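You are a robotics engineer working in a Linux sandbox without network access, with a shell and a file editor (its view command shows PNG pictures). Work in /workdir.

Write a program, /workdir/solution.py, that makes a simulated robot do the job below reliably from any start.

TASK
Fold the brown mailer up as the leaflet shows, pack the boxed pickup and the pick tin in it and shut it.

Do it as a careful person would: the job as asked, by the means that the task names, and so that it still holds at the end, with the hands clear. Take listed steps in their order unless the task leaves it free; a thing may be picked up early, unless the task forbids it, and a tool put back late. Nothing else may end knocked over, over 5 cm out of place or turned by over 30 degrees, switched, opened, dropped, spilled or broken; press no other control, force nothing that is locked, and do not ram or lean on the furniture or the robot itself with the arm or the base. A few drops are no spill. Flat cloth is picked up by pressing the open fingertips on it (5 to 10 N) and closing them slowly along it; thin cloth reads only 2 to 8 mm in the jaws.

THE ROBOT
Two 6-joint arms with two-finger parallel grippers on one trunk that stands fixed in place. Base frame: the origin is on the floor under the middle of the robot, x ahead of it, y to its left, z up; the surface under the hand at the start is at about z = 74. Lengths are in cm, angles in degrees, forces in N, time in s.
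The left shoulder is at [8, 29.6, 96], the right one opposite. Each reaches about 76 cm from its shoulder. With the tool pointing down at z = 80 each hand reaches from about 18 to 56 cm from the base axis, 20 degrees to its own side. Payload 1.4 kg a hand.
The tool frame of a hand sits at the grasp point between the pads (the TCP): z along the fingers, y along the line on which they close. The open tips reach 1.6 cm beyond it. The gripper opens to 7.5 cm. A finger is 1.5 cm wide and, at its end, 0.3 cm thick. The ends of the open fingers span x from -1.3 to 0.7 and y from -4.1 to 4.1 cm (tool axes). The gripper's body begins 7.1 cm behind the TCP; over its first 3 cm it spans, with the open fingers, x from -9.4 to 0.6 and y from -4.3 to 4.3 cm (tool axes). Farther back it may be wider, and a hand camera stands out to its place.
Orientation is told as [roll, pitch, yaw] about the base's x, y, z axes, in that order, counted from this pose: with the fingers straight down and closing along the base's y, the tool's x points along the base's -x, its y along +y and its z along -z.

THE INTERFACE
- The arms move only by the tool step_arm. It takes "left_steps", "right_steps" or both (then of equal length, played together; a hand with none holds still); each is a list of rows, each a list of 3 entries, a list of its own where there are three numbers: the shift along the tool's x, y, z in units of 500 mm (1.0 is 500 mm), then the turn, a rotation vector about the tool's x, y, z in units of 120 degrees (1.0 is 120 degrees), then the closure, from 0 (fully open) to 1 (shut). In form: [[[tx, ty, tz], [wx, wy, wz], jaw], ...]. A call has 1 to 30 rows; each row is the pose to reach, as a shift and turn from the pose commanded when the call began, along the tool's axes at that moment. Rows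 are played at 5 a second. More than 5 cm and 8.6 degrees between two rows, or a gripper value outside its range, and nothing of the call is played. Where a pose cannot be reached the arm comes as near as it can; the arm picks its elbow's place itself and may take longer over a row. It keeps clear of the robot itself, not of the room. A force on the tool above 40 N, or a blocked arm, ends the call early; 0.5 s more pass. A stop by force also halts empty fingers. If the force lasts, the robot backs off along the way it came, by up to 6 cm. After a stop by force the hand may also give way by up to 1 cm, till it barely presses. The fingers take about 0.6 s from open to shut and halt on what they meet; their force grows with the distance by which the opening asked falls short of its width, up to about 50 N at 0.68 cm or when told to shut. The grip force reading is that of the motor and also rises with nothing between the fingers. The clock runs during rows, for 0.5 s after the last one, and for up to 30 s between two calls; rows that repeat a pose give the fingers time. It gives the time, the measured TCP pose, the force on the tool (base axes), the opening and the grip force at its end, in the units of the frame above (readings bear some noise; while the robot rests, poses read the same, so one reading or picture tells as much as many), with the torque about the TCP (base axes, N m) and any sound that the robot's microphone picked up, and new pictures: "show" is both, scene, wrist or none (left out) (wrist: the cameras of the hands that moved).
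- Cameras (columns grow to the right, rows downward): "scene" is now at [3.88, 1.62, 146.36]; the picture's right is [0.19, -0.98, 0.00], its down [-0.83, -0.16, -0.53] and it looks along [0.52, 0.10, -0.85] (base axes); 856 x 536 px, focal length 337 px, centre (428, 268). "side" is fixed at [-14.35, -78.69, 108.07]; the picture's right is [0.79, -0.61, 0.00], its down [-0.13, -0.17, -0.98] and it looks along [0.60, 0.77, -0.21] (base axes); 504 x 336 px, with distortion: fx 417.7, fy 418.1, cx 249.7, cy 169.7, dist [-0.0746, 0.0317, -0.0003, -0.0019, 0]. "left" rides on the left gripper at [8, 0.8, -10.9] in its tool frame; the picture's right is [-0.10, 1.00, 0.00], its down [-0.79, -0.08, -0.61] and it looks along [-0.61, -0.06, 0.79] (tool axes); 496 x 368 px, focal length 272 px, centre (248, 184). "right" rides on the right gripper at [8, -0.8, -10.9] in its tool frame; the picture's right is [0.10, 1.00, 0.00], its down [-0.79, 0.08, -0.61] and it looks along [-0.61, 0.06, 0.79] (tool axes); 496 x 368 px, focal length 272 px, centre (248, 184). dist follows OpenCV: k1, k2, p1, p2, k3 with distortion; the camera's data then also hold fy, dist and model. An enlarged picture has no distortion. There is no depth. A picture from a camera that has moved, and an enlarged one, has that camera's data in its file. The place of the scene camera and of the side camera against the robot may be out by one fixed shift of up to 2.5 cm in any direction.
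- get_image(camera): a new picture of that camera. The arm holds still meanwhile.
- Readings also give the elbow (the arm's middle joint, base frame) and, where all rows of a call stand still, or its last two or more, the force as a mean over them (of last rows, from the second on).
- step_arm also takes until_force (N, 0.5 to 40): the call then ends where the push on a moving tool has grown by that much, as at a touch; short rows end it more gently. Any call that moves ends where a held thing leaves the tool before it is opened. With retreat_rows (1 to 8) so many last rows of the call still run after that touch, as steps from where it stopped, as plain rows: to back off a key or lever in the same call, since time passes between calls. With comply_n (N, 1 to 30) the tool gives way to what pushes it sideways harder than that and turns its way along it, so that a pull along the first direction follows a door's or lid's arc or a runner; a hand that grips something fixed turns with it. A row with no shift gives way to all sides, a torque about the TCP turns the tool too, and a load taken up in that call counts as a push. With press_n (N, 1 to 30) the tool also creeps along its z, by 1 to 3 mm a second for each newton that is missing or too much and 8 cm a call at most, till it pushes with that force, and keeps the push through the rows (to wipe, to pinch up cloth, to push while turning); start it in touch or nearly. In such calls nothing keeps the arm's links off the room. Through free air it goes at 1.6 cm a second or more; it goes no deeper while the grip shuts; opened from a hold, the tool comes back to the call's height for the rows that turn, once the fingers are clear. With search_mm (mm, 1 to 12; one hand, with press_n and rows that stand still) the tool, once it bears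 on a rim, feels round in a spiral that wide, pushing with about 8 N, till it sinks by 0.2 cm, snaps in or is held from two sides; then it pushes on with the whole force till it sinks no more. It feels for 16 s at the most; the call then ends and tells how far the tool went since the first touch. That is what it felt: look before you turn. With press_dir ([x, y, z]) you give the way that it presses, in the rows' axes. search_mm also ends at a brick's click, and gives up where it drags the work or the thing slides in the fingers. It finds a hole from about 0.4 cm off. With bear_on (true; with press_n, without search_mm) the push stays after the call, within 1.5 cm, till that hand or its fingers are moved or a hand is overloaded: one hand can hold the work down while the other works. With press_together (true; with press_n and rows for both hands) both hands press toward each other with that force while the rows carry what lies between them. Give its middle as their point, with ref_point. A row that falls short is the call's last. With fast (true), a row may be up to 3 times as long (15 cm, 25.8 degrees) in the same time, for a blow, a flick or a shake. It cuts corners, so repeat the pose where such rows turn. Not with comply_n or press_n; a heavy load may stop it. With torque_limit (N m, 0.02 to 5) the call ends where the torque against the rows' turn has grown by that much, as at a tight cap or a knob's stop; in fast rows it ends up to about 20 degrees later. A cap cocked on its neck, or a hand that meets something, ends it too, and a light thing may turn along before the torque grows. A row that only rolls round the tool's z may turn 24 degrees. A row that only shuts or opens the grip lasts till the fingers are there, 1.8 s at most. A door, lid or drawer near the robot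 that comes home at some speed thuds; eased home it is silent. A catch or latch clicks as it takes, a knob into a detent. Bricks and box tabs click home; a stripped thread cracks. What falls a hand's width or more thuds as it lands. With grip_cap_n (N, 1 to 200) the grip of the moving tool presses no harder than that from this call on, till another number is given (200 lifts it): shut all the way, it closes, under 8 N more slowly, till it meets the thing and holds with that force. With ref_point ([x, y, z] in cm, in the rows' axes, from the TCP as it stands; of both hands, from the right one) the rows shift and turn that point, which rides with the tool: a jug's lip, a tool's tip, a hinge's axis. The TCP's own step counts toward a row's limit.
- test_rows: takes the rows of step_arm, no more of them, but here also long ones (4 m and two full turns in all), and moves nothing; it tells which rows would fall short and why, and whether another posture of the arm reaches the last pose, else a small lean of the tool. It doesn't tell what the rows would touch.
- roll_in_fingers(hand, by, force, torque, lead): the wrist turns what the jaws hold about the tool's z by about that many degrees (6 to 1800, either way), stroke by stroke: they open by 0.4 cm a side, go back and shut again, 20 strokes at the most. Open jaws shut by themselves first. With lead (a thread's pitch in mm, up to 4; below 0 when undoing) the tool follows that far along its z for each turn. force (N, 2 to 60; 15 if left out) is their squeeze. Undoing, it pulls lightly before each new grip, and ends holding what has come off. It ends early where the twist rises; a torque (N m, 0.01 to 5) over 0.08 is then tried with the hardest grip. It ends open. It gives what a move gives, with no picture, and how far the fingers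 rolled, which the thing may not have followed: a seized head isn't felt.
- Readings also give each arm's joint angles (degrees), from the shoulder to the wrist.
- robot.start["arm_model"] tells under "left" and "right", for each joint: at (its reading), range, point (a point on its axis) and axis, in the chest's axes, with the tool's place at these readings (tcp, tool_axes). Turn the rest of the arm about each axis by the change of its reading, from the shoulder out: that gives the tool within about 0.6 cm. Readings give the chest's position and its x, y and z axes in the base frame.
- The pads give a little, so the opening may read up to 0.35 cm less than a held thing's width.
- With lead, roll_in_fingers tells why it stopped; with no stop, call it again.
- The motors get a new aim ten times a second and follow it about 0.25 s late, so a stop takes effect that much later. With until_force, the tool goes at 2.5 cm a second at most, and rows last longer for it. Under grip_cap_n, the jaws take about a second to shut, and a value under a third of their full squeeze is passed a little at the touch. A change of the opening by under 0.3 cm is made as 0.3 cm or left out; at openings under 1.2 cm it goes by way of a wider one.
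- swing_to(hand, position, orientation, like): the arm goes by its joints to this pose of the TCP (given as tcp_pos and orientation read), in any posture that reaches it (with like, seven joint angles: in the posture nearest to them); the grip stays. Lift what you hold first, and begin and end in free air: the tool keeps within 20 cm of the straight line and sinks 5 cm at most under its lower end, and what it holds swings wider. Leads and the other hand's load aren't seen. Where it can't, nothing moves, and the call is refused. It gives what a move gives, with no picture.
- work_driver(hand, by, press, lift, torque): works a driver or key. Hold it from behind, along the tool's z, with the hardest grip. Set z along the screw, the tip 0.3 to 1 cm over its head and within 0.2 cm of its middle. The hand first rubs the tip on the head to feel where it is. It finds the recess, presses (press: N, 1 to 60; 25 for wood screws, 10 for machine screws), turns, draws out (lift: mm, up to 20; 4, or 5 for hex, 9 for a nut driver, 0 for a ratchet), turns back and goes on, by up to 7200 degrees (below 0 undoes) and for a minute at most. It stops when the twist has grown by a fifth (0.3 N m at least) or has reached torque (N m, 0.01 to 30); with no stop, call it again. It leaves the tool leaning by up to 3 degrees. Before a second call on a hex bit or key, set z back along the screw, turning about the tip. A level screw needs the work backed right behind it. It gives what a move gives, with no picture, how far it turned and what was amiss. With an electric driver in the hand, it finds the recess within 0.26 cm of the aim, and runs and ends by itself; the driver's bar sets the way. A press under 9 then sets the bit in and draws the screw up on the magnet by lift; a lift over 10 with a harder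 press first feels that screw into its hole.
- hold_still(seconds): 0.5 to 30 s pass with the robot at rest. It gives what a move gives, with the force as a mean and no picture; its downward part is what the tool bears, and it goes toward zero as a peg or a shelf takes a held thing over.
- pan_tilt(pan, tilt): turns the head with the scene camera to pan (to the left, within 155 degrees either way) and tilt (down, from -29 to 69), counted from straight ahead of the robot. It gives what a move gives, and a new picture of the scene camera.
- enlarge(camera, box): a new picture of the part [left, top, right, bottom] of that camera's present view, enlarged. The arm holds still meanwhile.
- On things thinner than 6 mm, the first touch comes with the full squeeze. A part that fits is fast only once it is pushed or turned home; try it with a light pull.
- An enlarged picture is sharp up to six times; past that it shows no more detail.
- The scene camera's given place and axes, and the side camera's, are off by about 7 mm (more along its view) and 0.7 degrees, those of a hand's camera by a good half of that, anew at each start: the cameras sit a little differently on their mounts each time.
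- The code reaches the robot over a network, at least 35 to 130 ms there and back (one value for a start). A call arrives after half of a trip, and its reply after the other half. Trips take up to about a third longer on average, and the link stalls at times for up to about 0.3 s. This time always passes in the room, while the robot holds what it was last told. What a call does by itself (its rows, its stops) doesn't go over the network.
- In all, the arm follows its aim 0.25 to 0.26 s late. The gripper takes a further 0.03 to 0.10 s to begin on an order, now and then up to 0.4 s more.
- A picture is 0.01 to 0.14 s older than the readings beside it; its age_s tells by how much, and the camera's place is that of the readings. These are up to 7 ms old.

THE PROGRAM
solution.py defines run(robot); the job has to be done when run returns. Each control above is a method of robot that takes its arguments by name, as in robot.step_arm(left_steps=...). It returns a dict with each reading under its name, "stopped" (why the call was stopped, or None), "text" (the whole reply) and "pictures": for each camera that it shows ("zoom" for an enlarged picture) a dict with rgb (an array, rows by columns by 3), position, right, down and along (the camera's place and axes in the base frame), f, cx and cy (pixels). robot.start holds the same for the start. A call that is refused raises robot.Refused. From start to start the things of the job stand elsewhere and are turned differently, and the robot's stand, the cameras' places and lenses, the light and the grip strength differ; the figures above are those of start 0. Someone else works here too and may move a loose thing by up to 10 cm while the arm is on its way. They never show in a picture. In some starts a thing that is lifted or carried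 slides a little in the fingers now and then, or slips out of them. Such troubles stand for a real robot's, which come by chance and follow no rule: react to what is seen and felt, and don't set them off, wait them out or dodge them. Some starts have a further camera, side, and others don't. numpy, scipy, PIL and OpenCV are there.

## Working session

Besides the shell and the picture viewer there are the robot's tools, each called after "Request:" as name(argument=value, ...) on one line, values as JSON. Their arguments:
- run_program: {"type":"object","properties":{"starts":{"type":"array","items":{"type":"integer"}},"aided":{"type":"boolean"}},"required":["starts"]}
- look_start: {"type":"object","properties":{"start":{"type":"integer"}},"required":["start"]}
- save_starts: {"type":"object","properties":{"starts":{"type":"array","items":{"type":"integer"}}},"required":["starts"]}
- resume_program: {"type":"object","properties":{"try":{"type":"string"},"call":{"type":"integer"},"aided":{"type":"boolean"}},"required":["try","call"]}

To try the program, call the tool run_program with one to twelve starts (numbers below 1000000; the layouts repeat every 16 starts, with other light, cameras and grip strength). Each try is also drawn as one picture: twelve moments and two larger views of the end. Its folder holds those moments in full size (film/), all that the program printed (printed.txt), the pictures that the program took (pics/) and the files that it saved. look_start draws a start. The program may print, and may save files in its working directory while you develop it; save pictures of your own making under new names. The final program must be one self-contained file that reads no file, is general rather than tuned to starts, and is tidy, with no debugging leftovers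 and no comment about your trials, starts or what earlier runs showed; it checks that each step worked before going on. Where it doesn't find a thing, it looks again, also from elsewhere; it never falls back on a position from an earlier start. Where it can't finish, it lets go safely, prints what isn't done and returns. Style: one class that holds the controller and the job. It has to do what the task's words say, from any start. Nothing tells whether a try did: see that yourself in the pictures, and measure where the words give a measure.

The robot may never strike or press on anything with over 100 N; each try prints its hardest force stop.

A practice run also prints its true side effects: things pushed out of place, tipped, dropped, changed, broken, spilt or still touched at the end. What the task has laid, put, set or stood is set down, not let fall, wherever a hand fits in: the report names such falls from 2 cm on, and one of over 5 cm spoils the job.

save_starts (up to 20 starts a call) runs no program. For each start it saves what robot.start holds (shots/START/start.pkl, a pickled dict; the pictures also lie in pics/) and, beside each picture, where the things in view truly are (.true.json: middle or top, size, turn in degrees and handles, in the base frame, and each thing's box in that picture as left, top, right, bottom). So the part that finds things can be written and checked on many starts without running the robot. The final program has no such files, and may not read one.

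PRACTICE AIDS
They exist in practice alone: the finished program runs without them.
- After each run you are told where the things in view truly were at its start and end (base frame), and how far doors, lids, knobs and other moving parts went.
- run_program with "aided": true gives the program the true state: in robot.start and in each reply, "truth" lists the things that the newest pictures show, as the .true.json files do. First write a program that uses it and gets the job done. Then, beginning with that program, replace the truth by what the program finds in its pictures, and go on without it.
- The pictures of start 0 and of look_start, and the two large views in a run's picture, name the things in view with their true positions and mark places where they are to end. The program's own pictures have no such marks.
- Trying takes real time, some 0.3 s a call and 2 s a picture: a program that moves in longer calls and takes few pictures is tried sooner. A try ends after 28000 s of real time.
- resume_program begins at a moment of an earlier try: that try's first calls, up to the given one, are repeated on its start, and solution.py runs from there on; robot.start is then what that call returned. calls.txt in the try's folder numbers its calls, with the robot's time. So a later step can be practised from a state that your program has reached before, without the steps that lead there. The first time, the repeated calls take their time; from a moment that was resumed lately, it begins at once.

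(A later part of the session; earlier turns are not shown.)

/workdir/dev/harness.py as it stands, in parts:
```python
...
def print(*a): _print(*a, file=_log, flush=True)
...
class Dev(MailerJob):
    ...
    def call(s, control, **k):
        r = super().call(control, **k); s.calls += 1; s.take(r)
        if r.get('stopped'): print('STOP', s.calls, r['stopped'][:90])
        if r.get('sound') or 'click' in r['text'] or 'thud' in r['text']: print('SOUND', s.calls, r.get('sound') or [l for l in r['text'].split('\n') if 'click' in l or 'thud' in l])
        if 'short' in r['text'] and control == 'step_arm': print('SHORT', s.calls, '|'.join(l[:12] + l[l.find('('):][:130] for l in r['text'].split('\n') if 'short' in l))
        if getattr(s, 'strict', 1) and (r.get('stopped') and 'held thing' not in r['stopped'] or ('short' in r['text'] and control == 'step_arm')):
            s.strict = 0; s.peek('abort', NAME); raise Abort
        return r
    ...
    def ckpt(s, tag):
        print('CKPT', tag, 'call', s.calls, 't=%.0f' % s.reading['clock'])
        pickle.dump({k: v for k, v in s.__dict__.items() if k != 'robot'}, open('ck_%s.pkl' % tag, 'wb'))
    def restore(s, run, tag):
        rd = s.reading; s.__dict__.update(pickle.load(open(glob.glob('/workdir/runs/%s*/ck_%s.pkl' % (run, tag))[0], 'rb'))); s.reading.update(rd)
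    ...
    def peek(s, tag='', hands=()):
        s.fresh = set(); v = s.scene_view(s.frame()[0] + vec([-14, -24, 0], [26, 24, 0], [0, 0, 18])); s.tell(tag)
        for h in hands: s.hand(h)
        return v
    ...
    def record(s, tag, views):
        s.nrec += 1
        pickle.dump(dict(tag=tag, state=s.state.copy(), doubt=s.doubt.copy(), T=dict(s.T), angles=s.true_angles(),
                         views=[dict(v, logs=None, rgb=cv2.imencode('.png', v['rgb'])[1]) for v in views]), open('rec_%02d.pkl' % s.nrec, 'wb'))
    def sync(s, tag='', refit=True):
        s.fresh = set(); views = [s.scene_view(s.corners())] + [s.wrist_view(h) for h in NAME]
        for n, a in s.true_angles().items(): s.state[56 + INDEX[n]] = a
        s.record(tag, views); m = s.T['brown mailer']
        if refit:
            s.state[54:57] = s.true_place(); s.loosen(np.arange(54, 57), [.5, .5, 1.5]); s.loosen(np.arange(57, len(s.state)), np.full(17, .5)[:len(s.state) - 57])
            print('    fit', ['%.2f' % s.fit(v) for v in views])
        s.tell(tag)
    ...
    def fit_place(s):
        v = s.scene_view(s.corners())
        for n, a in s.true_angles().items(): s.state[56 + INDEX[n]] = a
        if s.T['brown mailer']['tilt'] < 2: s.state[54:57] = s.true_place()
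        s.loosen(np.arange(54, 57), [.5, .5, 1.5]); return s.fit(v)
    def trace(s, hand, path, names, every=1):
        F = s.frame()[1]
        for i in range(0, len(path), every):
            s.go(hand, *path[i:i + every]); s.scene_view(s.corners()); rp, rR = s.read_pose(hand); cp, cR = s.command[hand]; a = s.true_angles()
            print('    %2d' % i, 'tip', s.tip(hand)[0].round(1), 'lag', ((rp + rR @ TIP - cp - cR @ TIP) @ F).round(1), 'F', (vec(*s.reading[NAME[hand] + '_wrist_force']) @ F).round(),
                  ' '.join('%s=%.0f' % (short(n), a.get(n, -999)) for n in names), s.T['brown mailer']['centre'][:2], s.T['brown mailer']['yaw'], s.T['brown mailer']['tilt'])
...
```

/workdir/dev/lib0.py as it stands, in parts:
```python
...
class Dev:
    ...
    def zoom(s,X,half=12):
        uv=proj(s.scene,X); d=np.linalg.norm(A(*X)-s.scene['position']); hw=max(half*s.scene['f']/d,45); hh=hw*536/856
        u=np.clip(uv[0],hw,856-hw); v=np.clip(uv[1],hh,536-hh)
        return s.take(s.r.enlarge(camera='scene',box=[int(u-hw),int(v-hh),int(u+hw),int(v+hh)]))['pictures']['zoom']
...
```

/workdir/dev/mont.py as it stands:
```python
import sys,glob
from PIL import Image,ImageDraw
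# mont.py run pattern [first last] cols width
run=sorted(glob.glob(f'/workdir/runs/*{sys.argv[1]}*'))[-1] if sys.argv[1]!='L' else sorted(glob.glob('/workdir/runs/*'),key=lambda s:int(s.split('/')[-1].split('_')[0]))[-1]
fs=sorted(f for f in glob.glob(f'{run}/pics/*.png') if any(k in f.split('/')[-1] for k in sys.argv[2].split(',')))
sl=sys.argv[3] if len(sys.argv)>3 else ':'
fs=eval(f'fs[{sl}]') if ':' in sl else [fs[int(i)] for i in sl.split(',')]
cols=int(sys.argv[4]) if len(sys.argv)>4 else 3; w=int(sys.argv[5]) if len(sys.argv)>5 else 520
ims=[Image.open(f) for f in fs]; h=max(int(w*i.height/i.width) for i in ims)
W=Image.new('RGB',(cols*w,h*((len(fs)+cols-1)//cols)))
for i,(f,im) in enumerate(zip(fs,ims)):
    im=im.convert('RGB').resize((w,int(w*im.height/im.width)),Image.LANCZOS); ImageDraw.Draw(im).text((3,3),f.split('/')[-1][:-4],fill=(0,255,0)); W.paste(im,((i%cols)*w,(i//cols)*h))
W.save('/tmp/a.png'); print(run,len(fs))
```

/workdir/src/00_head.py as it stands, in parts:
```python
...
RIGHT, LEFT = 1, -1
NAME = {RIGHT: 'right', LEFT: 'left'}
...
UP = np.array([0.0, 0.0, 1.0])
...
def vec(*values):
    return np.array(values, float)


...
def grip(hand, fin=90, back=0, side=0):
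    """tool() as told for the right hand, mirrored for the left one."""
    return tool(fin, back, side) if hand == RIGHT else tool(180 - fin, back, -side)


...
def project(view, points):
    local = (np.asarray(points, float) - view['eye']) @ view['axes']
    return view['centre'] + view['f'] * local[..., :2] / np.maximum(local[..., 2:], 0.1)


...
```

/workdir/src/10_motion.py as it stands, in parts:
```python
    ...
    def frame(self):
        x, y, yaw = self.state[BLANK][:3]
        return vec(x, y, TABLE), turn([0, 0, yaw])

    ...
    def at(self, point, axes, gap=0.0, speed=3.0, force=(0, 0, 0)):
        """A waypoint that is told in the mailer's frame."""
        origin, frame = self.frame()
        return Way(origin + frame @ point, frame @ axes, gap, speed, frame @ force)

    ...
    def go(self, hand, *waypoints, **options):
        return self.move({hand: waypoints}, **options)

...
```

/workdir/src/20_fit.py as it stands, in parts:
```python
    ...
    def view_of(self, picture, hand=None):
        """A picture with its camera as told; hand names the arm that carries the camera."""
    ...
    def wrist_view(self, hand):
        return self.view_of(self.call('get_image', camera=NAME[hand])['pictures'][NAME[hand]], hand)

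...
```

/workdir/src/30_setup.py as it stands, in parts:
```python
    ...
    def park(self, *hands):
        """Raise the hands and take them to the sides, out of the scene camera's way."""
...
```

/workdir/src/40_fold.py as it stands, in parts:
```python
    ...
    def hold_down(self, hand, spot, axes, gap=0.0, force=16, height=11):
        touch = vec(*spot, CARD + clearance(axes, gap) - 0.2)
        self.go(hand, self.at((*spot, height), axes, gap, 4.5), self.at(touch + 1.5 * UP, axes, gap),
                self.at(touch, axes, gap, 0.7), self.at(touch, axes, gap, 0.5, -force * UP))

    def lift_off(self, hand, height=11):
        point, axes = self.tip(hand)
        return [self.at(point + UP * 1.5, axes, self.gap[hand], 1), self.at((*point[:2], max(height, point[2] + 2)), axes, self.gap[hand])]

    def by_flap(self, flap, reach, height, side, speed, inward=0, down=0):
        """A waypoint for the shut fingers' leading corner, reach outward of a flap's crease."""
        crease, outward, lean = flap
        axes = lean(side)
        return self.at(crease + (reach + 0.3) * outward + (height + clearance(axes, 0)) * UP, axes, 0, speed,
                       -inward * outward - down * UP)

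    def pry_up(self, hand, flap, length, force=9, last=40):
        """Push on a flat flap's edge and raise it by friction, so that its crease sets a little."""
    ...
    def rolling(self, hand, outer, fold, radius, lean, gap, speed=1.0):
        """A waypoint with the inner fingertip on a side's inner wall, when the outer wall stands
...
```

```bash
cd /workdir; dev/l
```

```text
== runs/046_start13
front      t=343 [37.7, 0.4, 74.1] -87.0 0 front=80 back=60 lid?=5 Rfe=90 Rbe=86 Rw=13 Lfe=90 Lbe=86 Lw?=-1
back       t=353 [37.7, 0.4, 74.1] -87.0 0 front=80 back=82 lid=5 Rfe=90 Rbe=86 Rw=13 Lfe=90 Lbe=86 Lw?=-1
CKPT square call 187 t=353
pried      t=365 [37.7, 0.4, 74.1] -87.0 0 front=80 back=82 lid=5 Rfe=90 Rbe=86 Rw?=13 Ri=13 Lfe=90 Lbe=86 Lw=-1
     0 tip [ 6.8 -0.3  6. ] lag [-0.2  0.2  0.2] F [ 1. -1.  0.] Ro=92 Rt=45 Ri=36 Rfe=101 Rbe=104 front=80 back=81 [37.7, 0.4] -87.0 0
     3 tip [ 7.8 -0.1  5.4] lag [-0.9  0.4  0.6] F [ 2. -3.  4.] Ro=86 Rt=66 Ri=38 Rfe=112 Rbe=89 front=82 back=81 [37.7, 0.4] -87.0 0
     0 tip [7.1 0.2 5. ] lag [-1.1  0.7  0.7] F [-2. -1. 11.] Ro=92 Rt=28 Ri=88 Rfe=118 Rbe=106 front=84 back=81 [37.7, 0.4] -87.0 0
     1 tip [7.  0.1 4.5] lag [-0.9  0.6  1. ] F [ 8. -9. 26.] Ro=93 Rt=20 Ri=99 Rfe=114 Rbe=108 front=83 back=81 [37.7, 0.4] -87.0 0
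     2 tip [7.2 0.2 4.1] lag [-1.2  0.7  1.4] F [  5. -11.  31.] Ro=92 Rt=15 Ri=108 Rfe=109 Rbe=105 front=83 back=81 [37.7, 0.4] -87.0 0
STOP 205 stopped in row 1 (right hand): the held thing left the tool; the commanded pose is now the
     3 tip [ 9.  -0.2  2.5] lag [0.1 0.3 0.1] F [-2.  2.  2.] Ro=90 Rt=60 Ri=119 Rfe=90 Rbe=90 front=81 back=81 [37.8, 0.3] -87.0 0
pinch      t=385 [37.8, 0.3, 74.1] -87.0 0 front=81 back=81 lid?=5 Rfe=90 Rbe=90 Rw=13 Ro=90 Rt=60 Ri=120 Lfe=90 Lbe=86 Lw?=-1
     right tip [ 9.06 -0.24  2.48] lag [0.09 0.26 0.12] rot [ 0.5 -0.4 -0.2] F [ 1.8 -1.7 -0.4] w 0.86
open       t=386 [37.8, 0.3, 74.1] -87.0 0 front=81 back=81 lid?=5 Rfe=89 Rbe=89 Rw=13 Ro=90 Rt=54 Ri=112 Lfe=90 Lbe=86 Lw?=-1
    fit ['0.79', '0.80', '0.85']
side       t=393 [37.1, 0.9, 74.1] -87.0 0 front?=80 back?=81 lid?=5 Rfe=89 Rbe=86 Rw=13 Ro=51 Rt=33 Ri=65 Lfe=90 Lbe=86 Lw=-1
CKPT side1 call 217 t=393
pried      t=411 [37.4, 0.7, 74.1] -88.0 0 front=81 back=82 lid=5 Rfe=90 Rbe=89 Rw=13 Ro=37 Rt=39 Ri=84 Lfe=90 Lbe?=86 Lw?=-1 Lt=7 Li=8
     0 tip [-7.2 -0.7  5.6] lag [-0.2 -0.3 -0.1] F [-2. -0. -1.] Lo=91 Lt=59 Li=24 Lfe=96 Lbe=97 front=82 back=82 [37.4, 0.7] -88.0 0
     3 tip [-7.8 -0.5  5.3] lag [1.  0.  0.5] F [3. 1. 4.] Lo=89 Lt=76 Li=26 Lfe=117 Lbe=89 front=85 back=82 [37.4, 0.7] -88.0 0
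     0 tip [-9.  -0.6  2.3] lag [ 0.  -0.1 -0. ] F [2. 0. 1.] Lo=90 Lt=67 Li=111 Lfe=90 Lbe=90 front=82 back=82 [37.4, 0.7] -88.0 0
pinch      t=426 [37.4, 0.7, 74.1] -88.0 0 front=82 back=82 lid?=5 Rfe=91 Rbe=90 Rw?=13 Ro=37 Rt=39 Ri=84 Lfe=90 Lbe=90 Lw?=-1 Lo=90 Lt=67 Li=113
     left tip [-8.96 -0.64  2.33] lag [ 0.01 -0.14 -0.01] rot [-0.4  0.1 -0.4] F [-1.  -0.7  2.3] w 0.86
open       t=428 [37.4, 0.7, 74.1] -88.0 0 front=82 back=82 lid?=5 Rfe=91 Rbe=90 Rw?=13 Ro=37 Rt=39 Ri=84 Lfe=89 Lbe=89 Lw?=-1 Lo=89 Lt=64 Li=105
    fit ['0.65', '0.68', '0.51']
side       t=434 [37.0, 0.3, 74.1] -88.0 0 front?=82 back?=82 lid?=5 Rfe=91 Rbe=86 Rw=13 Ro=41 Rt=33 Ri=65 Lfe=88 Lbe=86 Lw=-1 Lo=49 Lt=37 Li=61
CKPT side-1 call 242 t=434
```

```bash
cd /workdir
cat > dev/e26.py <<'E'
def run(robot):
    d=Dev(robot); d.restore('046','square')
    for h in (RIGHT,LEFT):
        N=[(n,h) for n in ('outer','top','inner','front ear','back ear')]+['front','back']
        if h==LEFT: d.hold_down(-h,(-3.3*h,0),grip(-h,90,30,8),0,20,13); d.fit_place()
        flap=(vec(16.3*h,0,0),vec(h,0,0),lambda sd:grip(h,90,15,sd))
        d.go(h,d.by_flap(flap,8,9,0,4.5)); d.pry_up(h,flap,7.28,9,52); d.peek('pried')
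        d.go(h,d.by_flap(flap,8.5,1.5,40,2),d.by_flap(flap,8.2,.1,40,.7),d.by_flap(flap,5.5,.1,48,.7))
        d.go(h,*[d.rolling(h,*p) for p in ((6,25,5,52,0),(15,37,5.3,55,0),(30,42,5.5,60,2),(45,48,5.5,62,5),(60,55,5.5,62,7.5),(75,62,5.5,58,7.5))])
        path=[d.rolling(h,*p) for p in ((86,72,5.3,50,7.5),(84,84,5,42,7.5),(80,90,4.6,38,7.5),(82,100,4.5,33,7.5),(83,112,4.4,28,7.5),(84,124,4.3,20,6.5),(86,136,4.2,12,5),(88,150,4,5,3.6),(90,165,3.7,0,None),(90,180,3.4,0,None))]
        d.trace(h,path,N,1 if h==RIGHT else 2)
        w=path[-1]._replace(gap=0); d.go(h,w,w,grip_cap_n=15); d.peek('pinch',(h,))
        for F in (10,20,30):
            d.go(h,w._replace(force=-F*UP,speed=.3)); d.peek('down',(h,))
        d.go(h,w._replace(gap=3),w._replace(gap=3)); d.peek('open')
        d.go(h,*d.lift_off(h,13)); d.go(-h,*d.lift_off(-h,13)); d.park(); d.sync('side'); d.ckpt('side%d'%h)
E
dev/mk e26
```

```text
(no output)
```

Request:
resume_program(try="046_start13", call=187, aided=true)

```text
start 13: the program ran to its end; ended at 448 s after 75 calls; force stops 0; side effects: none; picture: runs/047_start13/film.png
truly, at the start (base frame, cm): brown mailer middle [35.2, -3.3, 74.1], turned -79.0 degrees; boxed pickup middle [46.8, 24.4, 75.3], turned -12.0 degrees; brown mailer inside top [35.6, -3.2, 74.3], turned -79.0 degrees; pick tin middle [36.5, -35.6, 74.8], turned 139.0 degrees; brown mailer left outer wall middle [32.9, 9.3, 74.1], turned to -0.0 degrees (shut 90.0, open 0.0); brown mailer left wall top middle [32.2, 13.0, 74.1], turned to 0.0 degrees (shut 90.0, open 0.0); brown mailer left front ear middle [24.3, 6.4, 74.1], turned to -0.0 degrees (shut 90.0, open 0.0); brown mailer left inner wall middle [31.5, 16.6, 74.1], turned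 to 0.0 degrees (shut 90.0, open 0.0); brown mailer left back ear middle [41.9, 9.6, 74.1], turned to 0.0 degrees (shut 90.0, open 0.0); brown mailer front wall middle [26.3, -5.0, 74.1], turned to 0.0 degrees (shut 90.0, open 0.0); brown mailer back wall middle [44.2, -1.6, 74.1], turned to -0.0 degrees (shut 90.0, open 0.0); brown mailer right wall top middle [38.3, -19.6, 74.1], turned to 0.0 degrees (shut 90.0, open 0.0); brown mailer right inner wall middle [38.9, -23.3, 74.1], turned to 0.0 degrees (shut 90.0, open 0.0); brown mailer right front ear middle [28.5, -16.3, 74.1], turned to -0.0 degrees (shut 90.0, open 0.0); brown mailer right outer wall middle [37.6, -15.9, 74.1], turned to -0.0 degrees (shut 90.0, open 0.0); brown mailer left lid wing middle [51.0, 10.6, 74.1], turned to 0.0 degrees (shut 90.0, open 0.0)
truly, at the end (base frame, cm): brown mailer middle [37.0, 0.3, 74.1], turned -87.0 degrees; boxed pickup middle [40.0, 43.9, 75.3], turned -11.0 degrees; brown mailer inside top [37.4, 0.3, 74.3], turned -87.0 degrees; pick tin middle [36.5, -35.6, 74.8], turned 139.0 degrees; brown mailer left inner wall middle [36.4, 10.9, 81.6], turned to 64.7 degrees (shut 90.0, open 0.0); brown mailer lid middle [44.0, 0.6, 86.5], turned to 5.1 degrees (shut 90.0, open 0.0); brown mailer left lid wing middle [43.5, 11.4, 86.4], turned to -0.9 degrees (shut 90.0, open 0.0); brown mailer right inner wall middle [37.5, -10.4, 81.6], turned to 68.8 degrees (shut 90.0, open 0.0); brown mailer left wall top middle [36.3, 14.0, 79.8], turned to 39.5 degrees (shut 90.0, open 0.0); brown mailer right front ear middle [33.7, -8.9, 77.9], turned to 90.7 degrees (shut 90.0, open 0.0); brown mailer front wall middle [30.7, 0.0, 77.5], turned to 79.7 degrees (shut 90.0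, open 0.0); brown mailer right lid wing middle [43.9, -10.1, 86.5], turned to 13.1 degrees (shut 90.0, open 0.0); brown mailer right back ear middle [41.1, -8.7, 77.8], turned to 86.4 degrees (shut 90.0, open 0.0); brown mailer left front ear middle [32.8, 9.1, 77.9], turned to 88.7 degrees (shut 90.0, open 0.0); brown mailer back wall middle [43.1, 0.6, 77.6], turned to 81.5 degrees (shut 90.0, open 0.0); brown mailer left back ear middle [40.2, 9.6, 77.8], turned to 85.6 degrees (shut 90.0, open 0.0)
truly, parts that move: brown mailer left outer wall turns from 90 (shut) to 0 (open) degrees: -0 at the start, -0 to 91 on the way, 88.9 at the end; brown mailer left wall top turns from 90 (shut) to 0 (open) degrees: 0 at the start, 0 to 74.4 on the way, 39.5 at the end; brown mailer left front ear turns from 90 (shut) to 0 (open) degrees: -0 at the start, -0 to 94.8 on the way, 88.7 at the end; brown mailer left inner wall turns from 90 (shut) to 0 (open) degrees: 0 at the start, 0 to 110.8 on the way, 64.7 at the end; brown mailer left back ear turns from 90 (shut) to 0 (open) degrees: 0 at the start, 0 to 95.3 on the way, 85.6 at the end; brown mailer front wall turns from 90 (shut) to 0 (open) degrees: 0 at the start, 0 to 82.1 on the way, 79.7 at the end; brown mailer back wall turns from 90 (shut) to 0 (open) degrees: -0 at the start, -0 to 89.5 on the way, 81.5 at the end; brown mailer right wall top turns from 90 (shut) to 0 (open) degrees: 0 at the start, 0 to 72.5 on the way, 35.3 at the end
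```

```bash
cd /workdir; dev/l
```

```text
== runs/047_start13
pried      t=365 [37.7, 0.4, 74.1] -87.0 0 front=80 back=82 lid=5 Rfe=90 Rbe=86 Rw?=13 Rt=2 Ri=13 Lfe=90 Lbe=86 Lw=-1
     0 tip [ 7.  -0.4  7.2] lag [-0.   0.1  0.2] F [ 3. -3.  2.] Ro=92 Rt=26 Ri=34 Rfe=102 Rbe=105 front=80 back=81 [37.7, 0.4] -87.0 0
     1 tip [ 7.2 -0.3  6.9] lag [-0.4  0.2  0.5] F [1. 1. 2.] Ro=92 Rt=31 Ri=38 Rfe=99 Rbe=102 front=80 back=81 [37.7, 0.4] -87.0 0
     2 tip [ 8.  -0.1  6.9] lag [-0.6  0.4  0.6] F [-1. -0.  1.] Ro=90 Rt=32 Ri=40 Rfe=91 Rbe=90 front=80 back=81 [37.7, 0.4] -87.0 0
     3 tip [ 7.9 -0.2  6.2] lag [-0.5  0.4  0.6] F [0. 1. 0.] Ro=90 Rt=40 Ri=44 Rfe=91 Rbe=90 front=80 back=81 [37.7, 0.4] -87.0 0
     4 tip [ 8.1 -0.2  5.4] lag [-0.6  0.4  0.6] F [ 0. -2.  1.] Ro=90 Rt=52 Ri=45 Rfe=91 Rbe=89 front=80 back=81 [37.7, 0.4] -87.0 0
     5 tip [ 8.1 -0.1  4.9] lag [-0.6  0.4  0.4] F [ 1. -2.  2.] Ro=89 Rt=65 Ri=47 Rfe=91 Rbe=89 front=80 back=81 [37.7, 0.4] -87.0 0
     6 tip [ 7.8 -0.1  4.6] lag [-0.6  0.4  0.3] F [-1.  1.  2.] Ro=88 Rt=72 Ri=53 Rfe=89 Rbe=89 front=80 back=81 [37.7, 0.4] -87.0 0
     7 tip [ 7.8 -0.1  4.2] lag [-0.5  0.4  0.3] F [ 2. -3.  2.] Ro=88 Rt=71 Ri=69 Rfe=89 Rbe=89 front=80 back=81 [37.7, 0.4] -87.0 0
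     8 tip [ 8.5 -0.1  3.9] lag [-0.   0.4  0.3] F [-1.  2.  3.] Ro=89 Rt=68 Ri=94 Rfe=90 Rbe=89 front=80 back=81 [37.7, 0.4] -87.0 0
     9 tip [ 8.9 -0.   3.9] lag [-0.1  0.5  0.2] F [-2.  3.  3.] Ro=90 Rt=66 Ri=106 Rfe=90 Rbe=90 front=80 back=81 [37.7, 0.4] -87.0 0
pinch      t=386 [37.7, 0.4, 74.1] -87.0 0 front=80 back=81 lid?=5 Rfe=90 Rbe=90 Rw=13 Ro=90 Rt=65 Ri=114 Lfe=90 Lbe=86 Lw?=-1
     right tip [ 8.98 -0.08  3.88] lag [0.   0.42 0.21] rot [ 0.8  0.  -0.4] F [ 1.7 -0.5  1.3] w 0.93
down       t=388 [37.7, 0.4, 74.1] -87.0 0 front=81 back=82 lid?=5 Rfe=90 Rbe=90 Rw=13 Ro=90 Rt=63 Ri=117 Lfe=90 Lbe=86 Lw?=-1
     right tip [ 8.99 -0.23  3.69] lag [-0.63  1.79  0.91] rot [ 4.1  0.9 -0.3] F [ 0.5 -0.7 14.4] w 0.86
down       t=390 [37.7, 0.4, 74.1] -87.0 0 front=81 back=82 lid?=5 Rfe=90 Rbe=90 Rw=13 Ro=90 Rt=63 Ri=117 Lfe=90 Lbe=86 Lw?=-1
     right tip [ 9.11 -0.44  3.34] lag [-1.18  3.11  1.34] rot [ 7.2  1.8 -0.2] F [ 2.9 -1.6 19.6] w 0.9
down       t=392 [37.7, 0.4, 74.1] -87.0 0 front=82 back=82 lid?=5 Rfe=90 Rbe=90 Rw=13 Ro=90 Rt=63 Ri=116 Lfe=90 Lbe=86 Lw?=-1
     right tip [ 9.3  -0.73  2.81] lag [-1.67  4.36  1.51] rot [10.   2.7 -0.3] F [-0.3  3.1 20.9] w 0.9
open       t=394 [37.7, 0.4, 74.1] -87.0 0 front=82 back=82 lid?=5 Rfe=89 Rbe=89 Rw=13 Ro=89 Rt=57 Ri=103 Lfe=90 Lbe=86 Lw?=-1
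    fit ['0.79', '0.73', '0.85']
side       t=401 [37.2, 0.8, 74.1] -86.0 0 front?=80 back?=82 lid?=5 Rfe=89 Rbe=86 Rw=13 Ro=50 Rt=37 Ri=69 Lfe=90 Lbe=86 Lw=-1
CKPT side1 call 230 t=401
pried      t=419 [37.3, 0.6, 74.1] -87.0 0 front=81 back=82 lid=5 Rfe=101 Rbe=99 Rw?=13 Ro=52 Rt=34 Ri=84 Lfe=90 Lbe=86 Lw?=-1 Lt=2 Li=14
     0 tip [-7.3 -0.4  6.9] lag [0.3 0.1 0.5] F [-1. -1. -1.] Lo=91 Lt=29 Li=38 Lfe=95 Lbe=95 front=81 back=82 [37.3, 0.6] -87.0 0
     2 tip [-7.8 -0.2  6.3] lag [0.7 0.3 0.7] F [-1. -3.  3.] Lo=90 Lt=37 Li=43 Lfe=90 Lbe=90 front=81 back=82 [37.3, 0.6] -87.0 0
     4 tip [-8.1 -0.2  4.9] lag [0.6 0.3 0.4] F [-2. -3.  4.] Lo=87 Lt=66 Li=48 Lfe=90 Lbe=89 front=81 back=82 [37.3, 0.6] -87.0 0
     6 tip [-7.7 -0.   4.3] lag [0.6 0.5 0.4] F [-2. -3.  2.] Lo=88 Lt=74 Li=66 Lfe=89 Lbe=89 front=82 back=82 [37.3, 0.6] -87.0 0
     8 tip [-8.6 -0.   4. ] lag [0.4 0.5 0.3] F [1. 1. 6.] Lo=90 Lt=74 Li=98 Lfe=90 Lbe=90 front=82 back=82 [37.3, 0.6] -87.0 0
pinch      t=435 [37.3, 0.6, 74.1] -87.0 0 front=82 back=82 lid?=5 Rfe=101 Rbe=99 Rw?=13 Ro=52 Rt?=34 Ri=83 Lfe=90 Lbe=90 Lw=-1 Lo=90 Lt=74 Li=99
     left tip [-8.57 -0.03  3.99] lag [0.41 0.48 0.33] rot [ 1.  -1.   0.3] F [0.1 1.1 6.3] w 1.34
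down       t=437 [37.3, 0.6, 74.1] -87.0 0 front=82 back=82 lid?=5 Rfe=100 Rbe=99 Rw?=13 Ro=52 Rt?=34 Ri=83 Lfe=91 Lbe=91 Lw=-1 Lo=90 Lt=71 Li=103
     left tip [-8.69 -0.19  3.82] lag [1.05 1.79 1.03] rot [ 4.2 -2.3  0.6] F [-1.2 -1.6 12.3] w 1.22
down       t=440 [37.3, 0.6, 74.1] -87.0 0 front=82 back=82 lid?=5 Rfe=100 Rbe=99 Rw?=13 Ro=52 Rt?=34 Ri=83 Lfe=90 Lbe=90 Lw=-1 Lo=90 Lt=69 Li=111
     left tip [-8.87 -0.59  3.17] lag [1.65 2.88 1.16] rot [ 6.7 -3.1  0.5] F [0.8 2.7 9.7] w 0.9
down       t=442 [37.3, 0.6, 74.1] -87.0 0 front=82 back=82 lid?=5 Rfe=100 Rbe=99 Rw?=13 Ro=52 Rt?=34 Ri=83 Lfe=90 Lbe=90 Lw=-1 Lo=90 Lt=69 Li=111
     left tip [-9.09 -0.9   2.79] lag [2.22 4.09 1.44] rot [ 9.7 -4.1  0.7] F [ 3.4  3.5 14.5] w 0.9
open       t=444 [37.3, 0.6, 74.1] -87.0 0 front=82 back=82 lid?=5 Rfe=100 Rbe=99 Rw?=13 Ro=52 Rt?=34 Ri=83 Lfe=89 Lbe=89 Lw=-1 Lo=89 Lt=61 Li=100
SHORT 261 right hand o(row 10: the arm would meet the other arm; short by 2.4 cm and 0.0 degrees)
abort      t=448 [37.0, 0.3, 74.1] -87.0 0 front=80 back=82 lid=5 Rfe=91 Rbe=86 Rw=13 Ro?=52 Rt?=35 Ri=69 Lfe=89 Lbe=86 Lw=-1 Lo?=89 Lt=40 Li=65
     right tip [ 3.32 -0.29 10.47] lag [-2.38  3.09 12.21] rot [ 6.5  4.4 -0.2] F [ 0.6 -0.1 -1.3] w 0.06
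     left tip [-8.62 -0.61 13.08] lag [-0.02  0.08  0.08] rot [ 0.2 -0.2  0.1] F [-0.2 -0.8 -2.2] w 3.04
```

```bash
cd /workdir; ls runs/047_start13/pics | grep png | sed -n 1,60p | tr '\n' ' '; python3 - <<'E'
import glob
from PIL import Image
fs=sorted(glob.glob('/workdir/runs/047_start13/pics/*zoom.png'))
ims=[Image.open(fs[i]) for i in (9,10,12,16)]
print([i.size for i in ims])
W=Image.new('RGB',(1600,1000))
for k,im in enumerate(ims): W.paste(im.resize((800,500)),((k%2)*800,(k//2)*500))
W.save('/tmp/a.png')
E
```

```text
234_zoom.png 240_zoom.png 244_zoom.png 246_zoom.png 248_zoom.png 250_zoom.png 252_zoom.png 254_zoom.png 256_zoom.png 258_zoom.png 260_zoom.png 263_zoom.png 265_zoom.png 267_zoom.png 269_zoom.png 271_zoom.png 273_zoom.png 277_zoom.png 278_right.png 279_left.png 282_zoom.png 287_zoom.png 292_zoom.png 294_zoom.png 296_zoom.png 298_zoom.png 300_zoom.png 302_zoom.png 304_zoom.png 306_zoom.png 308_zoom.png 310_zoom.png 313_zoom.png [(856, 536), (856, 536), (856, 536), (856, 536)]
```

View /tmp/a.png

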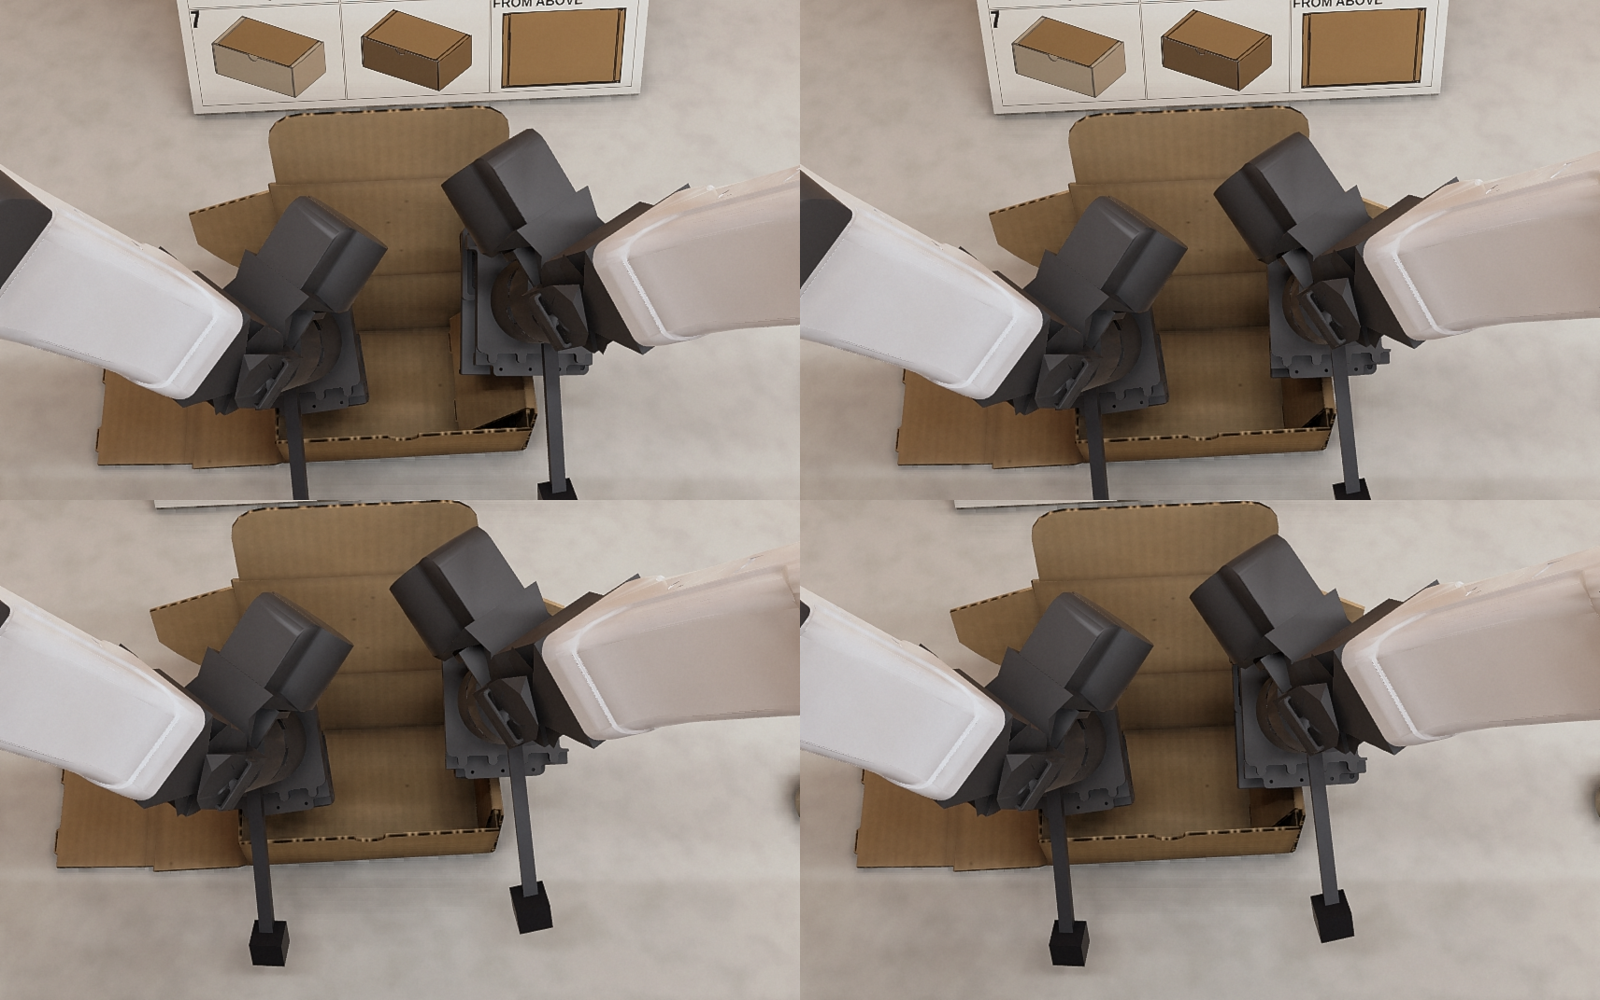

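```bash
cd /workdir; cat >> dev/harness.py <<'E'
    def closeup(s, h, point, half=60):
        v=s.wrist_view(h); o,F=s.frame(); u=project(v,o+F@vec(*point)); u=np.clip(u,(half,half*.74),(496-half,368-half*.74))
        z=s.view_of(s.call('enlarge',camera=NAME[h],box=[int(u[0]-half),int(u[1]-half*.74),int(u[0]+half),int(u[1]+half*.74)])['pictures']['zoom'],h); s.record('close',[z]); return z
E
cat > dev/e27.py <<'E'
def run(robot):
    d=Dev(robot); d.restore('046','square')
    for h in (RIGHT,):
        N=[(n,h) for n in ('outer','top','inner','front ear','back ear')]+['front','back']
        flap=(vec(16.3*h,0,0),vec(h,0,0),lambda sd:grip(h,90,15,sd))
        d.go(h,d.by_flap(flap,8,9,0,4.5)); d.pry_up(h,flap,7.28,9,52); d.peek('pried')
        d.go(h,d.by_flap(flap,8.5,1.5,40,2),d.by_flap(flap,8.2,.1,40,.7),d.by_flap(flap,5.5,.1,48,.7))
        d.go(h,*[d.rolling(h,*p) for p in ((6,25,5,52,0),(15,37,5.3,55,0),(30,42,5.5,60,2),(45,48,5.5,62,5),(60,55,5.5,62,7.5),(75,62,5.5,58,7.5))])
        path=[d.rolling(h,*p) for p in ((86,72,5.3,50,7.5),(84,84,5,42,7.5),(80,90,4.6,38,7.5),(82,100,4.5,33,7.5),(83,112,4.4,28,7.5),(84,124,4.3,20,6.5),(86,136,4.2,12,5),(88,150,4,5,3.6),(90,165,3.7,0,None),(90,180,3.4,0,None))]
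        d.go(h,*path[:-2]); d.peek('148'); d.ckpt('curl')
        d.go(-h,*d.lift_off(-h,5)); d.go(-h,d.at((1,2,8.5),grip(-h,170,32,0),7.5)); 
        for w in path[-2:]:
            d.go(h,w); d.peek('w',(h,)); d.closeup(-h,(8.6,-2,.3),70)
        w=path[-1]._replace(gap=0); d.go(h,w,w,grip_cap_n=10); d.peek('pinch',(h,)); d.closeup(-h,(8.6,-2,.3),70)
        d.go(h,w,w,grip_cap_n=50); d.peek('pinch',(h,)); d.closeup(-h,(8.6,-2,.3),70); d.closeup(-h,(8.6,-3,6.5),70)
E
dev/mk e27
```

```text
(no output)
```

Request:
resume_program(try="046_start13", call=187, aided=true)

```text
start 13: the program ran to its end; ended at 384 s after 13 calls; force stops 0; side effects: spares box right side is still touched; spares box right inner is still touched; spares box flap is still touched; picture: runs/048_start13/film.png
truly, at the start (base frame, cm): brown mailer middle [35.2, -3.3, 74.1], turned -79.0 degrees; boxed pickup middle [46.8, 24.4, 75.3], turned -12.0 degrees; brown mailer inside top [35.6, -3.2, 74.3], turned -79.0 degrees; pick tin middle [36.5, -35.6, 74.8], turned 139.0 degrees; brown mailer left outer wall middle [32.9, 9.3, 74.1], turned to -0.0 degrees (shut 90.0, open 0.0); brown mailer left wall top middle [32.2, 13.0, 74.1], turned to 0.0 degrees (shut 90.0, open 0.0); brown mailer left front ear middle [24.3, 6.4, 74.1], turned to -0.0 degrees (shut 90.0, open 0.0); brown mailer left inner wall middle [31.5, 16.6, 74.1], turned to 0.0 degrees (shut 90.0, open 0.0); brown mailer left back ear middle [41.9, 9.6, 74.1], turned to 0.0 degrees (shut 90.0, open 0.0); brown mailer front wall middle [26.3, -5.0, 74.1], turned to 0.0 degrees (shut 90.0, open 0.0); brown mailer back wall middle [44.2, -1.6, 74.1], turned to -0.0 degrees (shut 90.0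, open 0.0); brown mailer right wall top middle [38.3, -19.6, 74.1], turned to 0.0 degrees (shut 90.0, open 0.0); brown mailer right inner wall middle [38.9, -23.3, 74.1], turned to 0.0 degrees (shut 90.0, open 0.0); brown mailer right front ear middle [28.5, -16.3, 74.1], turned to -0.0 degrees (shut 90.0, open 0.0); brown mailer right outer wall middle [37.6, -15.9, 74.1], turned to -0.0 degrees (shut 90.0, open 0.0); brown mailer left lid wing middle [51.0, 10.6, 74.1], turned to 0.0 degrees (shut 90.0, open 0.0)
truly, at the end (base frame, cm): brown mailer middle [38.1, 0.7, 74.2], turned -90.0 degrees; brown mailer inside top [38.5, 0.7, 74.3], turned -90.0 degrees; pick tin middle [36.5, -35.6, 74.8], turned 139.0 degrees; brown mailer right inner wall middle [38.1, -7.0, 78.1], turned to 93.7 degrees (shut 90.0, open 0.0); brown mailer right wall top middle [38.1, -8.4, 81.2], turned to 67.2 degrees (shut 90.0, open 0.0); brown mailer right outer wall middle [38.1, -8.7, 77.6], turned to 89.0 degrees (shut 90.0, open 0.0); brown mailer right front ear middle [34.4, -8.3, 77.8], turned to 89.3 degrees (shut 90.0, open 0.0); brown mailer right back ear middle [41.9, -8.3, 77.8], turned to 89.3 degrees (shut 90.0, open 0.0); brown mailer lid middle [45.8, 0.8, 86.4], turned to 0.8 degrees (shut 90.0, open 0.0); brown mailer back wall middle [44.3, 0.8, 77.6], turned to 80.0 degrees (shut 90.0, open 0.0); brown mailer front wall middle [31.8, 0.7, 77.5], turned to 80.0 degrees (shut 90.0, open 0.0); brown mailer right lid wing middle [45.3, -9.9, 86.4], turned to 13.1 degrees (shut 90.0, open 0.0); brown mailer left back ear middle [41.7, 9.9, 77.8], turned to 85.5 degrees (shut 90.0, open 0.0); brown mailer left front ear middle [34.3, 9.7, 77.8], turned to 90.4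 degrees (shut 90.0, open 0.0); brown mailer left lid wing middle [45.7, 11.5, 86.3], turned to -0.9 degrees (shut 90.0, open 0.0); brown mailer tuck flap middle [47.2, 0.8, 94.8], turned to 0.0 degrees (shut 90.0, open 0.0)
truly, parts that move: brown mailer left outer wall turns from 90 (shut) to 0 (open) degrees: -0 at the start, -0 to -0 on the way, 0 at the end; brown mailer left wall top turns from 90 (shut) to 0 (open) degrees: 0 at the start, 0 to 0.2 on the way, 0.2 at the end; brown mailer left front ear turns from 90 (shut) to 0 (open) degrees: -0 at the start, -0 to 90.5 on the way, 90.4 at the end; brown mailer left inner wall turns from 90 (shut) to 0 (open) degrees: 0 at the start, 0 to 0 on the way, 0 at the end; brown mailer left back ear turns from 90 (shut) to 0 (open) degrees: 0 at the start, 0 to 85.6 on the way, 85.5 at the end; brown mailer front wall turns from 90 (shut) to 0 (open) degrees: 0 at the start, 0 to 80 on the way, 80 at the end; brown mailer back wall turns from 90 (shut) to 0 (open) degrees: -0 at the start, -0 to 81.7 on the way, 80 at the end; brown mailer right wall top turns from 90 (shut) to 0 (open) degrees: 0 at the start, 0 to 72.1 on the way, 67.2 at the end
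```

```bash
cd /workdir; dev/l; python3 dev/mont.py L zoom,left -14: 4 420
```

```text
== runs/048_start13
pried      t=365 [37.7, 0.4, 74.1] -87.0 0 front=80 back=82 lid=5 Rfe=90 Rbe=86 Rw?=13 Rt=2 Ri=13 Lfe=90 Lbe=86 Lw=-1
148        t=377 [37.7, 0.4, 74.1] -87.0 0 front=80 back=81 lid=5 Rfe=89 Rbe=89 Rw=13 Ro=88 Rt=72 Ri=60 Lfe=90 Lbe=86 Lw?=-1
CKPT curl call 196 t=377
SHORT 199 right hand o(row 2: the arm would meet the other arm; short by 0.1 cm and 4.0 degrees)
abort      t=384 [38.1, 0.7, 74.1] -90.0 0 front=80 back=80 lid=1 Rfe=89 Rbe=89 Rw=13 Ro=89 Rt=67 Ri=94 Lfe=90 Lbe=86 Lw=-1
     right tip [ 8.17 -0.12  4.01] lag [-0.2   0.39  0.17] rot [ 0.8 -0.5 -0.2] F [-1.5  0.6  1.8] w 2.11
     left tip [1.   2.03 8.61] lag [-0.    0.03  0.11] rot [0.1 0.2 0.3] F [-1.5 -4.  -0.2] w 7.49
/workdir/runs/048_start13 4
```

View /tmp/a.png

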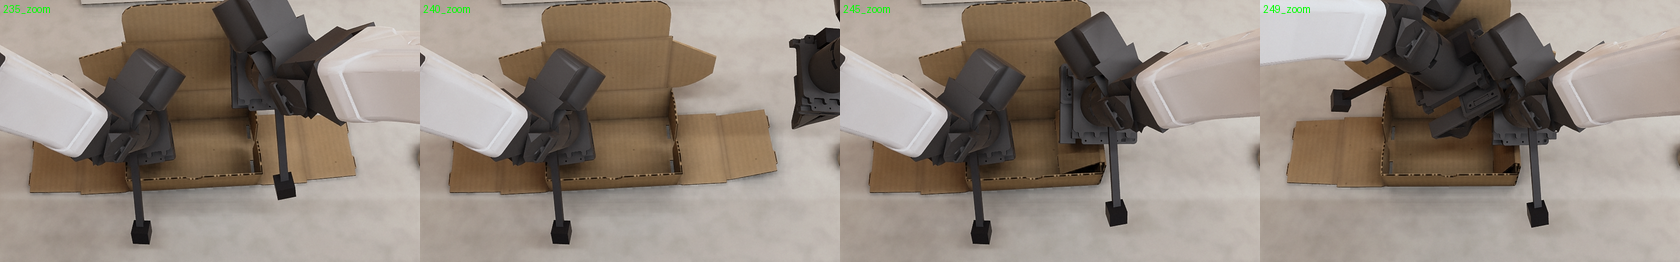

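```bash
cd /workdir; cat > dev/e27.py <<'E'
def run(robot):
    d=Dev(robot); d.restore('048','curl'); h=RIGHT
    path=[d.rolling(h,*p) for p in ((90,165,3.7,0,None),(90,180,3.4,0,None))]
    d.go(-h,*d.lift_off(-h,7)); d.go(-h,d.at((-3.5,-1,8.5),grip(-h,180,30,0),7.5))
    for w in path:
        d.go(h,w); d.peek('w',(h,)); d.closeup(-h,(8.6,-1,1.3),65)
    w=path[-1]._replace(gap=0); d.go(h,w,w,grip_cap_n=10); d.peek('pinch',(h,)); d.closeup(-h,(8.6,-1,1.3),65)
    d.go(h,w,w,grip_cap_n=50); d.peek('pinch',(h,)); d.closeup(-h,(8.6,-1,1.3),65); d.closeup(-h,(-8.6,0,.3),90); d.closeup(h,(8.6,-5,6.5),70)
E
dev/mk e27
```

```text
(no output)
```

Request:
resume_program(try="048_start13", call=196, aided=true)

```text
start 13: the program ran to its end; ended at 388 s after 22 calls; force stops 0; side effects: spares box right side is still touched; spares box right inner is still touched; picture: runs/049_start13/film.png
truly, at the start (base frame, cm): brown mailer middle [35.2, -3.3, 74.1], turned -79.0 degrees; boxed pickup middle [46.8, 24.4, 75.3], turned -12.0 degrees; brown mailer inside top [35.6, -3.2, 74.3], turned -79.0 degrees; pick tin middle [36.5, -35.6, 74.8], turned 139.0 degrees; brown mailer left outer wall middle [32.9, 9.3, 74.1], turned to -0.0 degrees (shut 90.0, open 0.0); brown mailer left wall top middle [32.2, 13.0, 74.1], turned to 0.0 degrees (shut 90.0, open 0.0); brown mailer left front ear middle [24.3, 6.4, 74.1], turned to -0.0 degrees (shut 90.0, open 0.0); brown mailer left inner wall middle [31.5, 16.6, 74.1], turned to 0.0 degrees (shut 90.0, open 0.0); brown mailer left back ear middle [41.9, 9.6, 74.1], turned to 0.0 degrees (shut 90.0, open 0.0); brown mailer front wall middle [26.3, -5.0, 74.1], turned to 0.0 degrees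 (shut 90.0, open 0.0); brown mailer back wall middle [44.2, -1.6, 74.1], turned to -0.0 degrees (shut 90.0, open 0.0); brown mailer right wall top middle [38.3, -19.6, 74.1], turned to 0.0 degrees (shut 90.0, open 0.0); brown mailer right inner wall middle [38.9, -23.3, 74.1], turned to 0.0 degrees (shut 90.0, open 0.0); brown mailer right front ear middle [28.5, -16.3, 74.1], turned to -0.0 degrees (shut 90.0, open 0.0); brown mailer right outer wall middle [37.6, -15.9, 74.1], turned to -0.0 degrees (shut 90.0, open 0.0); brown mailer left lid wing middle [51.0, 10.6, 74.1], turned to 0.0 degrees (shut 90.0, open 0.0)
truly, at the end (base frame, cm): brown mailer middle [37.6, 0.8, 74.2], turned -87.0 degrees; boxed pickup middle [40.0, 43.9, 75.3], turned -11.0 degrees; brown mailer inside top [38.0, 0.8, 74.3], turned -87.0 degrees; pick tin middle [36.5, -35.6, 74.8], turned 139.0 degrees; brown mailer right inner wall middle [38.0, -7.9, 77.9], turned to 114.1 degrees (shut 90.0, open 0.0); brown mailer right outer wall middle [38.1, -8.5, 77.6], turned to 90.1 degrees (shut 90.0, open 0.0); brown mailer right wall top middle [38.0, -8.2, 81.2], turned to 65.8 degrees (shut 90.0, open 0.0); brown mailer right front ear middle [34.4, -8.4, 77.8], turned to 89.6 degrees (shut 90.0, open 0.0); brown mailer right back ear middle [41.7, -8.0, 77.8], turned to 89.6 degrees (shut 90.0, open 0.0); brown mailer left front ear middle [33.4, 9.5, 77.9], turned to 90.3 degrees (shut 90.0, open 0.0); brown mailer lid middle [44.5, 1.1, 86.5], turned to 5.1 degrees (shut 90.0, open 0.0); brown mailer left back ear middle [40.7, 10.2, 77.9], turned to 85.4 degrees (shut 90.0, open 0.0); brown mailer front wall middle [31.4, 0.4, 77.6], turned to 81.3 degrees (shut 90.0, open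 0.0); brown mailer back wall middle [43.7, 1.1, 77.6], turned to 81.6 degrees (shut 90.0, open 0.0); brown mailer right lid wing middle [44.5, -9.6, 86.5], turned to 13.1 degrees (shut 90.0, open 0.0); brown mailer left lid wing middle [44.0, 11.9, 86.5], turned to -0.9 degrees (shut 90.0, open 0.0)
truly, parts that move: brown mailer left outer wall turns from 90 (shut) to 0 (open) degrees: -0 at the start, -0 to -0 on the way, -0 at the end; brown mailer left wall top turns from 90 (shut) to 0 (open) degrees: 0 at the start, 0 to 0.2 on the way, 0.2 at the end; brown mailer left front ear turns from 90 (shut) to 0 (open) degrees: -0 at the start, -0 to 90.5 on the way, 90.3 at the end; brown mailer left inner wall turns from 90 (shut) to 0 (open) degrees: 0 at the start, 0 to 0 on the way, 0 at the end; brown mailer left back ear turns from 90 (shut) to 0 (open) degrees: 0 at the start, 0 to 85.6 on the way, 85.4 at the end; brown mailer front wall turns from 90 (shut) to 0 (open) degrees: 0 at the start, 0 to 81.3 on the way, 81.3 at the end; brown mailer back wall turns from 90 (shut) to 0 (open) degrees: -0 at the start, -0 to 81.7 on the way, 81.6 at the end; brown mailer right wall top turns from 90 (shut) to 0 (open) degrees: 0 at the start, 0 to 72.1 on the way, 65.8 at the end
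```

```bash
cd /workdir; dev/l; python3 dev/mont.py L zoom 1,3,5,7,8,9 3 560
```

```text
== runs/049_start13
w          t=383 [37.6, 0.7, 74.1] -87.0 0 front=80 back=81 lid=5 Rfe=89 Rbe=89 Rw=13 Ro=89 Rt=69 Ri=90 Lfe=90 Lbe=86 Lw=-1
     right tip [ 8.1  -0.16  3.9 ] lag [-0.41  0.35  0.24] rot [ 0.9  1.3 -0. ] F [ 3.3 -2.5  1.3] w 2.37
w          t=385 [37.5, 0.8, 74.2] -87.0 0 front=80 back=81 lid=5 Rfe=90 Rbe=90 Rw=13 Ro=90 Rt=67 Ri=107 Lfe=90 Lbe=85 Lw=-1
     right tip [ 8.55 -0.15  3.87] lag [-0.43  0.36  0.19] rot [ 1.   1.  -0.3] F [ 0.2 -2.7  0.8] w 1.25
pinch      t=386 [37.5, 0.8, 74.1] -87.0 0 front=81 back=81 lid=5 Rfe=90 Rbe=90 Rw=13 Ro=90 Rt=66 Ri=112 Lfe=90 Lbe=85 Lw=-1
     right tip [ 8.69 -0.21  3.85] lag [-0.29  0.29  0.18] rot [ 0.7  0.8 -0.2] F [-1.5  0.7  3.9] w 0.96
pinch      t=388 [37.6, 0.8, 74.2] -87.0 0 front=81 back=82 lid=5 Rfe=90 Rbe=90 Rw=13 Ro=90 Rt=66 Ri=114 Lfe=90 Lbe=85 Lw=-1
     right tip [ 8.69 -0.25  3.85] lag [-0.29  0.25  0.18] rot [ 0.7  0.7 -0.2] F [-1.2  0.8  4. ] w 0.83
/workdir/runs/049_start13 6
```

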